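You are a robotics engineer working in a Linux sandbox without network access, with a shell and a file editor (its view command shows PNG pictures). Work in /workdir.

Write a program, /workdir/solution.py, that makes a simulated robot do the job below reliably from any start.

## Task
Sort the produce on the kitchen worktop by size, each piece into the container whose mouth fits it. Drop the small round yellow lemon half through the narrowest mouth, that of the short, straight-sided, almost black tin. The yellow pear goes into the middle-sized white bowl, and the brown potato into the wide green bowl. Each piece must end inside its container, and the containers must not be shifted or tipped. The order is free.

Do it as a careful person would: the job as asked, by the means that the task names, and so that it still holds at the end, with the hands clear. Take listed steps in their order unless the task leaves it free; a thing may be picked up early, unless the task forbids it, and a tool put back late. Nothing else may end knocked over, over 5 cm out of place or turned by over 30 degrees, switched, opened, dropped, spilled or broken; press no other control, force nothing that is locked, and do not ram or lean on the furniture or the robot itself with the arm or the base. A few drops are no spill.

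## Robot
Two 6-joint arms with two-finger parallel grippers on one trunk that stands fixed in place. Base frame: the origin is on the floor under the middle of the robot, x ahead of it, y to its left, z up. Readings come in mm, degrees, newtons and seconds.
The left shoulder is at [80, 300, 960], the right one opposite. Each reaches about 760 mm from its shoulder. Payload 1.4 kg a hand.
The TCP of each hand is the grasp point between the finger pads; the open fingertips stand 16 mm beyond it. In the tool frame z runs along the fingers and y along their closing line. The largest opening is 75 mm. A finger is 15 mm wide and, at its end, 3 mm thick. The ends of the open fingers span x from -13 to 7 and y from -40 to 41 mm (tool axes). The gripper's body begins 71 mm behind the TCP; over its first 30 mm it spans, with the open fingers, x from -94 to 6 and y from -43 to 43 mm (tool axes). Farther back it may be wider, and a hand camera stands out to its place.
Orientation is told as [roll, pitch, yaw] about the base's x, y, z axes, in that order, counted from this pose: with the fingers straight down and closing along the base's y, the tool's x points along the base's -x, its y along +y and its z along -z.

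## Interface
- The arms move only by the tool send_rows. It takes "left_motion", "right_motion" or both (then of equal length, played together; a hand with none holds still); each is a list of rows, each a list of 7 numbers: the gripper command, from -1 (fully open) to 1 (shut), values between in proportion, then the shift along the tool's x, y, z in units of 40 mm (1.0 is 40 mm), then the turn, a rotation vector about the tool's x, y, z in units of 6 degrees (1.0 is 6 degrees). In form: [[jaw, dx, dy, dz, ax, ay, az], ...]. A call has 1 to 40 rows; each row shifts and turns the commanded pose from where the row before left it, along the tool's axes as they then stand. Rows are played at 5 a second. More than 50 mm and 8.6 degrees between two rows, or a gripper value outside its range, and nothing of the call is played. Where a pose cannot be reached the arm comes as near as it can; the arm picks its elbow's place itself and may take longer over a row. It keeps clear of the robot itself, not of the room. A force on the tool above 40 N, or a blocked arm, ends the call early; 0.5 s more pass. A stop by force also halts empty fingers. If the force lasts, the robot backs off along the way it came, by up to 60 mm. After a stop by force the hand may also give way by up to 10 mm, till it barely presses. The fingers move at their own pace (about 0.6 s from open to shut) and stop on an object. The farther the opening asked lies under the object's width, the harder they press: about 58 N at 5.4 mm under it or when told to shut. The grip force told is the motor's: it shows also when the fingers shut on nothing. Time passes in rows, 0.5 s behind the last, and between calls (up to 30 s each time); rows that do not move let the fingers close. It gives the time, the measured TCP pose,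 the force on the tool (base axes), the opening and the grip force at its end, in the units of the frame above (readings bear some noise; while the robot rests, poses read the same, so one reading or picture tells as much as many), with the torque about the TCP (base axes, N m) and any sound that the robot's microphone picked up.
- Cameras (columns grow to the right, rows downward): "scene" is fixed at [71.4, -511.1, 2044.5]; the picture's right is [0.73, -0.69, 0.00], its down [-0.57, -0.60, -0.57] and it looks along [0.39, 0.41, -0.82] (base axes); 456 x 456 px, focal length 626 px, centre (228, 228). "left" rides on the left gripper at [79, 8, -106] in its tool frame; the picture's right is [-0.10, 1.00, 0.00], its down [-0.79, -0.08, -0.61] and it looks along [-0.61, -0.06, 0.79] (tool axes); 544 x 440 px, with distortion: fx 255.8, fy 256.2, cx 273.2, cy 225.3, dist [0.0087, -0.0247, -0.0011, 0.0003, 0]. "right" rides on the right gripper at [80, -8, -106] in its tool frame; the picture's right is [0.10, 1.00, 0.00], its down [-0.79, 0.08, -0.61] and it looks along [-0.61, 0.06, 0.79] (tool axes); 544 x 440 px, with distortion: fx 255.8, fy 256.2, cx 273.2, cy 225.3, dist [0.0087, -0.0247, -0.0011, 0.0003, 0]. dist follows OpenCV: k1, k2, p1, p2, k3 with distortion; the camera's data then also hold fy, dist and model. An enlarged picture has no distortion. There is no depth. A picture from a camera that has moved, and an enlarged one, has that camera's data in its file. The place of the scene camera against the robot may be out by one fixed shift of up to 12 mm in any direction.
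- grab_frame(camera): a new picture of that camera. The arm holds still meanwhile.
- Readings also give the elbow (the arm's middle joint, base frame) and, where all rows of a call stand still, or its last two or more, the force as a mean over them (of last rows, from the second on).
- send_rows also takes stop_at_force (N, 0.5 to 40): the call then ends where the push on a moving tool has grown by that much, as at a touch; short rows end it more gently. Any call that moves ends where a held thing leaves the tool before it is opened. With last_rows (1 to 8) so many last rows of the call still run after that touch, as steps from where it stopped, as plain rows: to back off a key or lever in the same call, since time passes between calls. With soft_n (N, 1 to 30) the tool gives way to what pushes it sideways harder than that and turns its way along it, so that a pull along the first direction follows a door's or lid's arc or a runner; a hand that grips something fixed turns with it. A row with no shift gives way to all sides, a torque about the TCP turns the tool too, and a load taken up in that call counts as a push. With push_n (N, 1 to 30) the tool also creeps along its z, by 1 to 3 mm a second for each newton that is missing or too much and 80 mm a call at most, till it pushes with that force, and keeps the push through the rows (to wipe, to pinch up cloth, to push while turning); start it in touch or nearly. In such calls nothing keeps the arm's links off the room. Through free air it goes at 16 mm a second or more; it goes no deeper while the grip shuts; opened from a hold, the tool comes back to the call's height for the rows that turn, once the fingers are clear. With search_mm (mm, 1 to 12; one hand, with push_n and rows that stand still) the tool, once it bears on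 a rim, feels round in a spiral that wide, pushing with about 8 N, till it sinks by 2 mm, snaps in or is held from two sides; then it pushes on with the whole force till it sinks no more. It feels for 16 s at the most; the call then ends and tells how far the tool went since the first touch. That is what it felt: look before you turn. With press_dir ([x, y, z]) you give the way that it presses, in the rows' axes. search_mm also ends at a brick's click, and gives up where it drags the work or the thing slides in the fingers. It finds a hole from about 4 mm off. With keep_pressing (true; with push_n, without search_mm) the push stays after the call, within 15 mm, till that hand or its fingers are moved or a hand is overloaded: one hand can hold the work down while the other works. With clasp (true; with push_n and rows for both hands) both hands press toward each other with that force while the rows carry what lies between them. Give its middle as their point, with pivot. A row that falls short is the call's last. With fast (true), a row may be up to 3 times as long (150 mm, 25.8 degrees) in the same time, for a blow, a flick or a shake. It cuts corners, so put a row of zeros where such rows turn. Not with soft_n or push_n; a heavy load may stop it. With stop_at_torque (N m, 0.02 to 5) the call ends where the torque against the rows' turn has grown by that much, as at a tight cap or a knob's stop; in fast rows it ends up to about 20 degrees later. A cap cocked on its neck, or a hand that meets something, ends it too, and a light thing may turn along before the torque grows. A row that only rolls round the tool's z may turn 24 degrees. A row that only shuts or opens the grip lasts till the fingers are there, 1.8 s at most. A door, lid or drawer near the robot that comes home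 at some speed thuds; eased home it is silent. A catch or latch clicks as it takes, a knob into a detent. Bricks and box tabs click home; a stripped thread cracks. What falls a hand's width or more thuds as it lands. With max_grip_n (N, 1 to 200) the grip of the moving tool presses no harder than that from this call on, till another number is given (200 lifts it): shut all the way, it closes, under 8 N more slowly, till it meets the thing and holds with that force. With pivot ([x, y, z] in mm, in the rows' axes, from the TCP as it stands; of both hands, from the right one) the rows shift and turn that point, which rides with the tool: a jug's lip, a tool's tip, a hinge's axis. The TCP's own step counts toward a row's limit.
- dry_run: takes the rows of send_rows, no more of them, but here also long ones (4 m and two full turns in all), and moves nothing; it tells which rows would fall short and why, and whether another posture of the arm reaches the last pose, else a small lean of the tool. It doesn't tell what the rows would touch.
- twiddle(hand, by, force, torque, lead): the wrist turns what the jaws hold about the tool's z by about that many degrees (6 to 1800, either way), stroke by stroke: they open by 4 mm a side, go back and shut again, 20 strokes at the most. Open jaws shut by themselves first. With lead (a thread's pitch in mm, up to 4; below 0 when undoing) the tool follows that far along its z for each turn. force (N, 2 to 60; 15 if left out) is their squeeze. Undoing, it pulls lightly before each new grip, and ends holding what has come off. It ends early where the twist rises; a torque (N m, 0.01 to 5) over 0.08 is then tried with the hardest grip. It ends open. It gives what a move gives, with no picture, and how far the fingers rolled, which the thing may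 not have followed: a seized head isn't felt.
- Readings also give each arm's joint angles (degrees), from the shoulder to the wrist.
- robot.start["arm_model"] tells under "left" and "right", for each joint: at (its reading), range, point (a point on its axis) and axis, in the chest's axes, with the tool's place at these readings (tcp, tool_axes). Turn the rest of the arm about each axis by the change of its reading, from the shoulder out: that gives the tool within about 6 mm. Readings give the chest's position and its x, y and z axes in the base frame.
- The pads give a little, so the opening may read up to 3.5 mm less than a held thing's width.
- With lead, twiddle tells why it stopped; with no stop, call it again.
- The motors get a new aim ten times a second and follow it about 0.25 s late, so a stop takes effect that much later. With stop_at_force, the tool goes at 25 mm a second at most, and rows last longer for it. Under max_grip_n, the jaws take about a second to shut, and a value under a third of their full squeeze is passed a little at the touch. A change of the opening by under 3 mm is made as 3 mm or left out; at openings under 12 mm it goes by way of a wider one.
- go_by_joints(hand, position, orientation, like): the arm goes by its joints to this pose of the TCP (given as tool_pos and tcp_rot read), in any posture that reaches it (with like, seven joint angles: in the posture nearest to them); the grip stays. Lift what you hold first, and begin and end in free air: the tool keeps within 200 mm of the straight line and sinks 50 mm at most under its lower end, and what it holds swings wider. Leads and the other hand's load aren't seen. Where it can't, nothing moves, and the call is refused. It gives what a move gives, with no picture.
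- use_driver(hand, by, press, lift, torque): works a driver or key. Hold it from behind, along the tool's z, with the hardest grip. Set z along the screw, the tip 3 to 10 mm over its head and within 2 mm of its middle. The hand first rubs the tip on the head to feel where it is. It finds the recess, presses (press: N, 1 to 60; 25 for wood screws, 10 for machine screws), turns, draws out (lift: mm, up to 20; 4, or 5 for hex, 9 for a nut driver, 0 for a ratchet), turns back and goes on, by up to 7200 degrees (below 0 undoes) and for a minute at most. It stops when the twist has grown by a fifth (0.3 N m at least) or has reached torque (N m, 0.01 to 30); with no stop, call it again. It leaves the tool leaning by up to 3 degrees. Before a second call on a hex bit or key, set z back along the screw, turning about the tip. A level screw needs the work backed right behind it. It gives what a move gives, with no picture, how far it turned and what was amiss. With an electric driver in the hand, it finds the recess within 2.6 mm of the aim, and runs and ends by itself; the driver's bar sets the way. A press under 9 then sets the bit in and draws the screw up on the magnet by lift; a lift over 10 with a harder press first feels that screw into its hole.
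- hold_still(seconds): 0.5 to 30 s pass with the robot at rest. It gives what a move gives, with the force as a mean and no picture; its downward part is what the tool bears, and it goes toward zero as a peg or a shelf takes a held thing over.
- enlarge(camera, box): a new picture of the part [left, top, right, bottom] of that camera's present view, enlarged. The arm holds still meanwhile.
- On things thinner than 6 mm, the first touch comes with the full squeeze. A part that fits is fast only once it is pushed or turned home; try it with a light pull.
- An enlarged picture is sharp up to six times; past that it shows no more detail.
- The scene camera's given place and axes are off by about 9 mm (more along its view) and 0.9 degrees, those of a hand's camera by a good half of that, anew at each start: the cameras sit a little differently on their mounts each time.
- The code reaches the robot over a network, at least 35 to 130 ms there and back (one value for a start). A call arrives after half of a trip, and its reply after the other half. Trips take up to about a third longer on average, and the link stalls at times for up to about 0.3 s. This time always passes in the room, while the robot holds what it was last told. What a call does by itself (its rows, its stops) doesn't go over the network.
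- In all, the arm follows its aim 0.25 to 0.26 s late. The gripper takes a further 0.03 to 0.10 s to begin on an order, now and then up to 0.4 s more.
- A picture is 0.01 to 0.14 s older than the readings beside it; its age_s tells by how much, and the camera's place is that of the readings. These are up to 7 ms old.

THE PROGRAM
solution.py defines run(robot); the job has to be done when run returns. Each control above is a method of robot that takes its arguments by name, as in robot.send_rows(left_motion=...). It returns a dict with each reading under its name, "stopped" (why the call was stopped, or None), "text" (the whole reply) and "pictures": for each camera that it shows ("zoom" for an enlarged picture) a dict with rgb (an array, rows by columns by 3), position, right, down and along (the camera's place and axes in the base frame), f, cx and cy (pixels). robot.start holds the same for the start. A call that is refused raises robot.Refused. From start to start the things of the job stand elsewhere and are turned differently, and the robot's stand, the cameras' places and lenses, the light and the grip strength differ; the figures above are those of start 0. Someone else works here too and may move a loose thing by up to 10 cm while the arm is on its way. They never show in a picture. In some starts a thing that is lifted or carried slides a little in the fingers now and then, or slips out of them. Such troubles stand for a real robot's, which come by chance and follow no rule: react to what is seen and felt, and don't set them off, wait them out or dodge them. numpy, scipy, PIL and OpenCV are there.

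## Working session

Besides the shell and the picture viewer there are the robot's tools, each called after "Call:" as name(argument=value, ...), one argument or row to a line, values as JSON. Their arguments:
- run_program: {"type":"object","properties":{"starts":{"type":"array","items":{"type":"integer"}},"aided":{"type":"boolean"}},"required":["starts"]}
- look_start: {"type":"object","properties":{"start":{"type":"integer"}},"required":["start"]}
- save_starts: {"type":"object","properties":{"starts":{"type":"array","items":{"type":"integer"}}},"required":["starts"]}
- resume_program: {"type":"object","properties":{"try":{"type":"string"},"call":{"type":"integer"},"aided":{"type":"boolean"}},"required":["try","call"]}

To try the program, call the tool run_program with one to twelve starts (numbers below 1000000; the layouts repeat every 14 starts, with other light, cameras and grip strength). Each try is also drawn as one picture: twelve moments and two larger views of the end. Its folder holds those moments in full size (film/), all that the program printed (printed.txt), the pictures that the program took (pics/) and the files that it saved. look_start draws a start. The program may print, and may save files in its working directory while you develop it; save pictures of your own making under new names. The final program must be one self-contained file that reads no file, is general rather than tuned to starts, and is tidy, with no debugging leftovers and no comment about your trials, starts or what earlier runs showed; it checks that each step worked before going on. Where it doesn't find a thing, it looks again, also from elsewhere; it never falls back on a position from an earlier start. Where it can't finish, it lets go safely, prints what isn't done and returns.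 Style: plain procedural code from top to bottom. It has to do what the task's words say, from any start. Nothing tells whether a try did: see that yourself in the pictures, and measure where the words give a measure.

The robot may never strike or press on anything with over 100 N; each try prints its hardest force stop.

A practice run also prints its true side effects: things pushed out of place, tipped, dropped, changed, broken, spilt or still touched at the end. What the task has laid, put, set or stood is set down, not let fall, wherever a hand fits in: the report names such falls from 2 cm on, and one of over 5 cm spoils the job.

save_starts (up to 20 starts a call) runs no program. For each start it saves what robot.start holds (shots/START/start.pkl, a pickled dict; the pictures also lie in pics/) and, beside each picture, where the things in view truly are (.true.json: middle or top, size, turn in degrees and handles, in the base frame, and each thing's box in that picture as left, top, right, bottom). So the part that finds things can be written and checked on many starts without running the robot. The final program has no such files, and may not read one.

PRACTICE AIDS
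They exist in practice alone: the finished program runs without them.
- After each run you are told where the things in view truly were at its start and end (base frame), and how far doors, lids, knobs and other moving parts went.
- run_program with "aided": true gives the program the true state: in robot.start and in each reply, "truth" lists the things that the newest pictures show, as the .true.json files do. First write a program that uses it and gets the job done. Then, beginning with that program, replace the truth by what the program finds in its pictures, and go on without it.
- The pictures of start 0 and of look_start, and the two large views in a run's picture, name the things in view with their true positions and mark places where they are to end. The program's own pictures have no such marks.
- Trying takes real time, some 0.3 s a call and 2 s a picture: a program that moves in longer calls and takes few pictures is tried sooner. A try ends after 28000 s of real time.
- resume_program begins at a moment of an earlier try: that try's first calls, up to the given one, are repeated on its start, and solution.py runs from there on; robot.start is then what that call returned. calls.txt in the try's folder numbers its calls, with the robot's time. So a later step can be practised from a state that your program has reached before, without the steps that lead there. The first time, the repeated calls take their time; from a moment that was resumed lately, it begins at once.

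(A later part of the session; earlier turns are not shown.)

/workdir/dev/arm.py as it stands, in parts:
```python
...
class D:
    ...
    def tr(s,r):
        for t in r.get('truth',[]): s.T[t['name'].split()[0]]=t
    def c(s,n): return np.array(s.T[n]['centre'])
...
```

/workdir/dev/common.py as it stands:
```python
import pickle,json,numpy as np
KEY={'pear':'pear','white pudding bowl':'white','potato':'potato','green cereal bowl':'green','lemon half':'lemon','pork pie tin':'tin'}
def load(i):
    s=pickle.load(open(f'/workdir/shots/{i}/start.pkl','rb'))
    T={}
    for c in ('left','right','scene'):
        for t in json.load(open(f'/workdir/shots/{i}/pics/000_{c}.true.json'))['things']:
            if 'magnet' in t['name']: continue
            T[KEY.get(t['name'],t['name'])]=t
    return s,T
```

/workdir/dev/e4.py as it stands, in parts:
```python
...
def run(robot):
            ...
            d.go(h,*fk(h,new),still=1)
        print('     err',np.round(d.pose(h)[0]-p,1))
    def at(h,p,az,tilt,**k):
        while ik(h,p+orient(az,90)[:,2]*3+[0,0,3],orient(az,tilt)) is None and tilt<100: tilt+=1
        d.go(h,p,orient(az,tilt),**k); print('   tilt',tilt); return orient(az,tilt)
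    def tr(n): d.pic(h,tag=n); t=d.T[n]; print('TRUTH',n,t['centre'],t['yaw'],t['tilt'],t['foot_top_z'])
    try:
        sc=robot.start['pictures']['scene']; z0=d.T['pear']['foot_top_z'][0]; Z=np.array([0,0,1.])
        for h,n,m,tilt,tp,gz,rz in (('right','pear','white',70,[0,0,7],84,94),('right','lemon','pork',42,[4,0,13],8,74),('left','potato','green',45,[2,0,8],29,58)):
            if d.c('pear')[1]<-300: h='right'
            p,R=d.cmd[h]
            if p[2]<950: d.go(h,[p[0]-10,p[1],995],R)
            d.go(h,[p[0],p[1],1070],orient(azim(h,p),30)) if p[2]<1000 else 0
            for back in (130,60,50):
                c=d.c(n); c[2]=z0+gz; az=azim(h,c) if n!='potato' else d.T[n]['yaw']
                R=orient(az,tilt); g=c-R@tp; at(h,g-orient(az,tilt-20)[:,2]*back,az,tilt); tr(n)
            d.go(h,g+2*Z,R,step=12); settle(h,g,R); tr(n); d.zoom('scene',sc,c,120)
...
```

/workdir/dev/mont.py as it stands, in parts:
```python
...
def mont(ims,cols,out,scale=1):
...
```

```bash
cd /workdir; grep -v tilt runs/009_start0/out.txt | tail -n +8 | cut -c1-170;  grep -v tilt runs/009_start1/out.txt | tail -n 10 | cut -c1-170; cat > dev/show.py <<'E'
import sys; sys.path.insert(0,'/workdir/dev')
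from common import *; from mont import mont
s,log=pickle.load(open(f'/workdir/runs/{sys.argv[1]}/log.pkl','rb'))
P=[list(l[4]['pictures'].values())[0]['rgb'][::(1 if l[1]=='scene' else -1),::(1 if l[1]=='scene' else -1)] for l in log if l[0]=='pic']
print(len(P)); mont([P[int(i)] for i in sys.argv[2:]],4,'/workdir/dev/v.png',.7)
E
python3 dev/show.py 009_start0 4 5 6 8
```

```text
TRUTH pear [604.0, -17.0, 963.0] 3.0 0 [914.0, 1013.0]
go right 9.9 [ 598.  -20. 1002.] lag [-2.2 -3.7  0.2] [0.3 0.5 0.2] F [-6.2, -2.9, -1.1] w 75.0 0.1  
     err [-2.2 -3.7  2.2]
go right 11.0 [ 600.  -16. 1000.] lag [-0.3 -3.3  1.9] [0.6 0.1 0.4] F [-1.9, -2.0, 0.7] w 75.0 0.2  
     err [1.8 0.3 1.7]
go right 12.0 [ 595.  -19. 1001.] lag [ 3.5 -1.4 -2.3] [ 0.4 -0.1  0.4] F [1.2, 0.9, -0.9] w 75.0 0.1  
     err [-0.1  0.  -2. ]
go right 13.1 [ 595.  -20. 1002.] lag [ 3.  -0.2 -3.8] [0.2 0.  0.3] F [2.4, 1.2, -0.4] w 75.0 0.0  
     err [ 0.  -0.2 -1.9]
TRUTH pear [604.0, -17.0, 963.0] 3.0 0 [914.0, 1013.0]
go right 17.3 [ 595.  -20. 1002.] lag [ 4.  -0.5 -2. ] [ 0.4 -0.4 -0.1] F [0.0, 0.4, -2.7] w 39.6 22.0  
TRUTH pear [605.0, -19.0, 964.0] 1.0 3 [912.0, 1016.0]
go right 20.1 [ 598.  -20. 1030.] lag [ 4.3  0.7 -0.8] [ 0.2 -0.6 -0. ] F [4.7, 2.3, 1.3] w 3.6 21.6 stopped in row 3 (right hand): the held thing left the tool; the comm
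TRUTH pear [603.0, -19.0, 963.0] -1.0 0 [914.0, 1013.0]
go right 21.7 [ 598.  -20. 1090.] lag [ -2.4  -2.7 -26.8] [0.1 3.9 0. ] F [-0.2, -0.7, -4.0] w 3.2 21.5  
TRUTH pear [593.0, -26.0, 996.0] -1.0 5 [943.0, 1050.0]
3.1
TRUTH pear [593.0, -26.0, 996.0] -1.0 6 [943.0, 1050.0]
     err [-0.2 -0.4 -0.2]
TRUTH pear [454.0, -446.0, 974.0] -43.0 0 [925.0, 1024.0]
go right 16.1 [ 446. -444. 1004.] lag [ 2.2 -0.1  7.8] [-0.  -1.3  0.1] F [0.0, -0.3, 2.4] w 38.2 21.0  
TRUTH pear [454.0, -445.0, 975.0] -43.0 1 [924.0, 1025.0]
go right 18.5 [ 448. -444. 1041.] lag [ 0.6  0.3 -1.5] [ 0.2  0.1 -0.1] F [-2.4, -0.3, 0.0] w 4.3 14.3 stopped in row 4 (right hand): the held thing left the tool; the co
TRUTH pear [450.0, -444.0, 975.0] -49.0 1 [925.0, 1025.0]
go right 20.0 [ 448. -444. 1101.] lag [ -3.1   2.3 -23. ] [-0.2  3.9  0. ] F [-2.1, 2.1, -6.8] w 3.1 26.1  
TRUTH pear [440.0, -444.0, 1012.0] -51.0 8 [958.0, 1066.0]
3.1
TRUTH pear [440.0, -444.0, 1012.0] -51.0 8 [958.0, 1066.0]
9
```

View /workdir/dev/v.png

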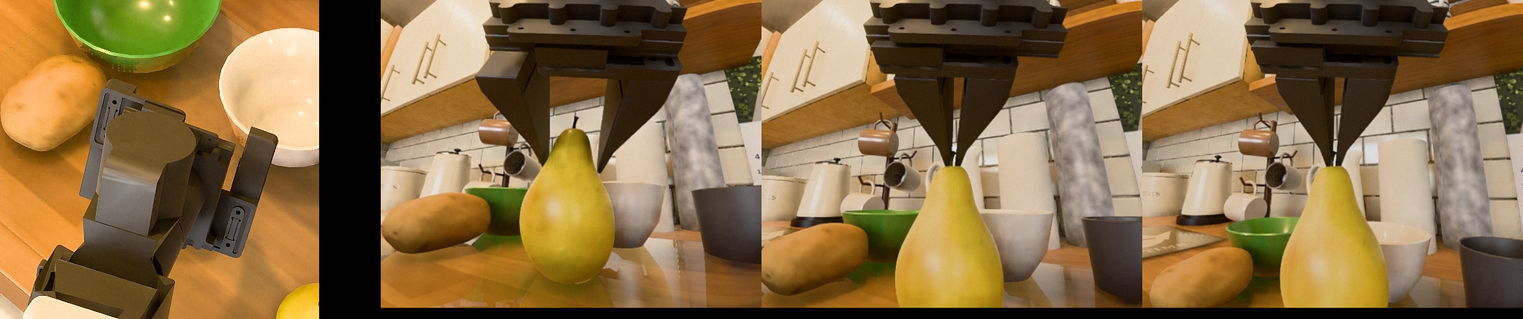

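```bash
cd /workdir
sed -i "s/        for t in r.get('truth',\[\]): s.T/        for t in r.get('truth',[]):\n            if 'jug' not in t['name']: s.T/" dev/arm.py
sed -i "s/('right','pear','white',70,\[0,0,7\],84,94),('right','lemon','pork',42,\[4,0,13\],8,74)/('right','pear','white',54,[0,0,6],33,66),('right','lemon','pork',42,[3,0,12],7,74)/" dev/e4.py
cat dev/arm.py dev/e4.py > solution.py
```

```text
(no output)
```

Call:
run_program(
  starts=[0,1],
  aided=true,
)

```text
start 0: the program ran to its end; ended at 113 s after 106 calls; force stops 0; side effects: none; picture: runs/010_start0/film.png
truly, at the start (base frame, mm): pear middle [604.0, -17.0, 963.0], turned 3.0 degrees; white pudding bowl middle [725.0, -21.0, 947.0], turned 3.0 degrees; potato middle [597.0, 123.0, 940.0], turned 3.0 degrees; green cereal bowl middle [706.0, 138.0, 944.0], turned 3.0 degrees; lemon half middle [612.0, -157.0, 930.0], turned 3.0 degrees; pork pie tin middle [731.0, -151.0, 944.0], turned 3.0 degrees; desert magnet middle [447.0, 213.0, 709.0], turned -87.0 degrees; harbour magnet middle [476.0, -345.0, 699.0], turned -87.0 degrees; forest magnet middle [472.0, -266.0, 645.0], turned -87.0 degrees; vineyard magnet middle [440.0, 342.0, 636.0], turned -87.0 degrees; zoo magnet middle [476.0, -344.0, 623.0], turned -87.0 degrees; castle magnet middle [481.0, -433.0, 655.0], turned -87.0 degrees; highlands magnet middle [485.0, -511.0, 708.0], turned -87.0 degrees; small glass board middle [618.0, 484.0, 911.0], turned 3.0 degrees; safari magnet middle [450.0, 151.0, 614.0], turned -87.0 degrees; glacier magnet middle [457.0, 27.0, 739.0], turned -87.0 degrees
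truly, at the end (base frame, mm): pear middle [703.0, -20.0, 967.0], turned -11.0 degrees; white pudding bowl middle [721.0, -28.0, 947.0], turned -1.0 degrees; potato middle [702.0, 137.0, 946.0], turned -14.0 degrees; green cereal bowl middle [704.0, 139.0, 944.0], turned 0.0 degrees; lemon half middle [609.0, -154.0, 930.0], turned 3.0 degrees; pork pie tin middle [731.0, -151.0, 944.0], turned 3.0 degrees; small glass board middle [618.0, 484.0, 911.0], turned 3.0 degrees; desert magnet middle [447.0, 213.0, 709.0], turned -87.0 degrees; harbour magnet middle [476.0, -345.0, 699.0], turned -87.0 degrees; large glass board middle [644.0, -5.0, 911.0], turned 3.0 degrees; highlands magnet middle [485.0, -511.0, 708.0], turned -87.0 degrees

start 1: the program ran to its end; ended at 104 s after 104 calls; force stops 0; side effects: none; picture: runs/010_start1/film.png
truly, at the start (base frame, mm): pear middle [454.0, -446.0, 974.0], turned -43.0 degrees; white pudding bowl middle [535.0, -535.0, 958.0], turned -43.0 degrees; potato middle [550.0, -344.0, 951.0], turned -43.0 degrees; green cereal bowl middle [637.0, -412.0, 956.0], turned -43.0 degrees; lemon half middle [358.0, -548.0, 941.0], turned -43.0 degrees; pork pie tin middle [446.0, -630.0, 955.0], turned -43.0 degrees; harbour magnet middle [129.0, -581.0, 710.0], turned -133.0 degrees; forest magnet middle [183.0, -523.0, 656.0], turned -133.0 degrees; large glass board middle [490.0, -466.0, 922.0], turned -43.0 degrees; highlands magnet middle [15.0, -702.0, 719.0], turned -133.0 degrees; castle magnet middle [69.0, -645.0, 666.0], turned -133.0 degrees; zoo magnet middle [129.0, -581.0, 634.0], turned -133.0 degrees; glacier magnet middle [384.0, -309.0, 750.0], turned -133.0 degrees;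 fjord magnet middle [183.0, -523.0, 580.0], turned -133.0 degrees; islands magnet middle [13.0, -704.0, 644.0], turned -133.0 degrees; moors magnet middle [70.0, -644.0, 590.0], turned -133.0 degrees
truly, at the end (base frame, mm): pear middle [532.0, -532.0, 980.0], turned -51.0 degrees; white pudding bowl middle [535.0, -532.0, 958.0], turned -45.0 degrees; potato middle [636.0, -409.0, 957.0], turned -12.0 degrees; green cereal bowl middle [637.0, -412.0, 956.0], turned -43.0 degrees; lemon half middle [441.0, -621.0, 945.0], turned -43.0 degrees; pork pie tin middle [444.0, -622.0, 955.0], turned -46.0 degrees; large glass board middle [490.0, -466.0, 922.0], turned -43.0 degrees; desert magnet middle [511.0, -174.0, 720.0], turned -133.0 degrees
```

```bash
cd /workdir; for r in 0 1; do awk '/^go/{w=$0; sub(/.*\] w /,"",w); p=$4 $5 $6 $7} /tilt/{t=$2} /err/{e=$0} /TRUTH/{ if (last!=$0) print substr(p,1,18),"tilt",t,"w",substr(w,1,50),substr($0,6); last=$0}' runs/010_start$r/out.txt | sed 's/\.0//g'; done; python3 dev/show.py 010_start0 10 13 18 19 20 33 38 41
```

```text
[535.-53.1058.] tilt 54 w 75 0.1    pear [604, -17, 963] 3 0 [914, 1013]
[599.-18.942.]lag tilt 54 w 75 0.1    pear [604, -17, 963] -1 0 [914, 1013]
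[599.-18.942.]lag tilt 54 w 62 20.8    pear [606, -19, 963] 1 0 [914, 1013]
[600.-19.981.]lag tilt 54 w 62 21.7    pear [599, -23, 973] 1 2 [922, 1025]
[600.-19.1041.] tilt 54 w 62 21.3    pear [600, -23, 1046] 1 1 [996, 1096]
[711.-27.1041.] tilt 72 w 62 21.2    pear [705, -28, 1035] -5 15 [975, 1095]
[719.-22.977.]lag tilt 69 w 62 20.9    pear [722, -25, 996] -5 16 [935, 1056]
[719.-22.977.]lag tilt 69 w 75 0    pear [701, -18, 967] -2 38 [906, 1028]
[535.-101.1072.] tilt 55 w 75 0.1    pear [703, -20, 967] -11 38 [906, 1028]
[559.-171.1052.] tilt 42 w 75 0    lemon [612, -157, 930] 3 0 [914, 946]
[602.-162.912.] tilt 42 w 56.8 20.7    lemon [612, -159, 930] 3 0 [914, 947]
[606.-158.962.] tilt 42 w 56.8 20.9    lemon [607, -159, 948] 3 2 [931, 966]
[606.-158.1022.] tilt 42 w 21.2 0.1 stopped in row 3 (right hand): the held t  lemon [609, -154, 930] 3 0 [914, 946]
[538.120.1068.] tilt 45 w 75 0    potato [597, 123, 940] 3 0 [914, 966]
[594.126.957.]lag tilt 45 w 64.2 20.4    potato [597, 125, 940] 4 0 [914, 966]
[593.123.980.]lag tilt 45 w 64.2 21    potato [592, 126, 961] 4 1 [933, 988]
[593.123.1040.] tilt 45 w 64.2 20.5    potato [593, 126, 1025] 4 1 [998, 1052]
[690.142.1040.] tilt 59 w 64.2 20.5    potato [687, 142, 1020] -13 12 [985, 1056]
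[699.143.991.]lag tilt 54 w 64.2 21.1    potato [699, 140, 958] -13 8 [925, 990]
[699.143.991.]lag tilt 54 w 75 0    potato [702, 137, 946] -14 6 [915, 977]
[381.-419.1069.] tilt 54 w 75 0    pear [454, -446, 974] -43 0 [925, 1024]
[450.-444.967.] tilt 54 w 61.6 23    pear [455, -444, 974] -44 0 [925, 1024]
[449.-444.992.] tilt 54 w 61.6 22.7    pear [449, -441, 986] -44 3 [934, 1038]
[449.-444.1052.] tilt 54 w 61.6 22.9    pear [451, -442, 1046] -44 3 [994, 1097]
[521.-528.1052.] tilt 54 w 61.6 22.8    pear [522, -524, 1053] -50 2 [1002, 1104]
[533.-536.1006.] tilt 54 w 61.5 22.5    pear [533, -532, 999] -51 1 [949, 1050]
[533.-536.1006.] tilt 54 w 74.5 0    pear [532, -532, 980] -51 0 [931, 1030]
[316.-513.1063.] tilt 42 w 74.5 0.1    lemon [358, -548, 941] -43 0 [925, 957]
[354.-542.931.] tilt 42 w 57.5 21.4    lemon [361, -548, 941] -43 0 [925, 957]
[354.-544.973.] tilt 42 w 57.5 20.7    lemon [356, -544, 958] -43 2 [941, 975]
[354.-544.1033.] tilt 42 w 57.5 20.4    lemon [357, -545, 1020] -43 1 [1003, 1037]
[431.-617.1033.] tilt 42 w 57.5 21    lemon [435, -615, 1026] -43 1 [1010, 1043]
[438.-625.1006.] tilt 42 w 56.7 22.7    lemon [444, -623, 998] -43 4 [979, 1016]
[438.-625.1006.] tilt 42 w 72.4 0.1    lemon [444, -624, 945] -43 0 [929, 961]
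[286.-493.1096.] tilt 55 w 72.7 0.1    lemon [441, -621, 945] -43 0 [929, 961]
[507.-304.1079.] tilt 45 w 72.7 0.1    potato [550, -344, 951] -43 0 [925, 977]
[548.-342.968.] tilt 45 w 63.6 25.2    potato [549, -345, 951] -44 1 [924, 978]
[547.-341.991.] tilt 45 w 63.6 25.1    potato [543, -344, 967] -43 2 [939, 995]
[547.-341.1051.] tilt 45 w 63.6 24.8    potato [544, -344, 1037] -43 1 [1010, 1065]
[620.-409.1051.] tilt 45 w 63.6 25.7    potato [620, -406, 1034] -12 3 [1005, 1062]
[637.-416.1013.] tilt 45 w 63.6 25    potato [636, -409, 975] -12 2 [948, 1003]
[637.-416.1013.] tilt 45 w 74.6 0.1    potato [636, -409, 957] -12 3 [928, 986]
45
```

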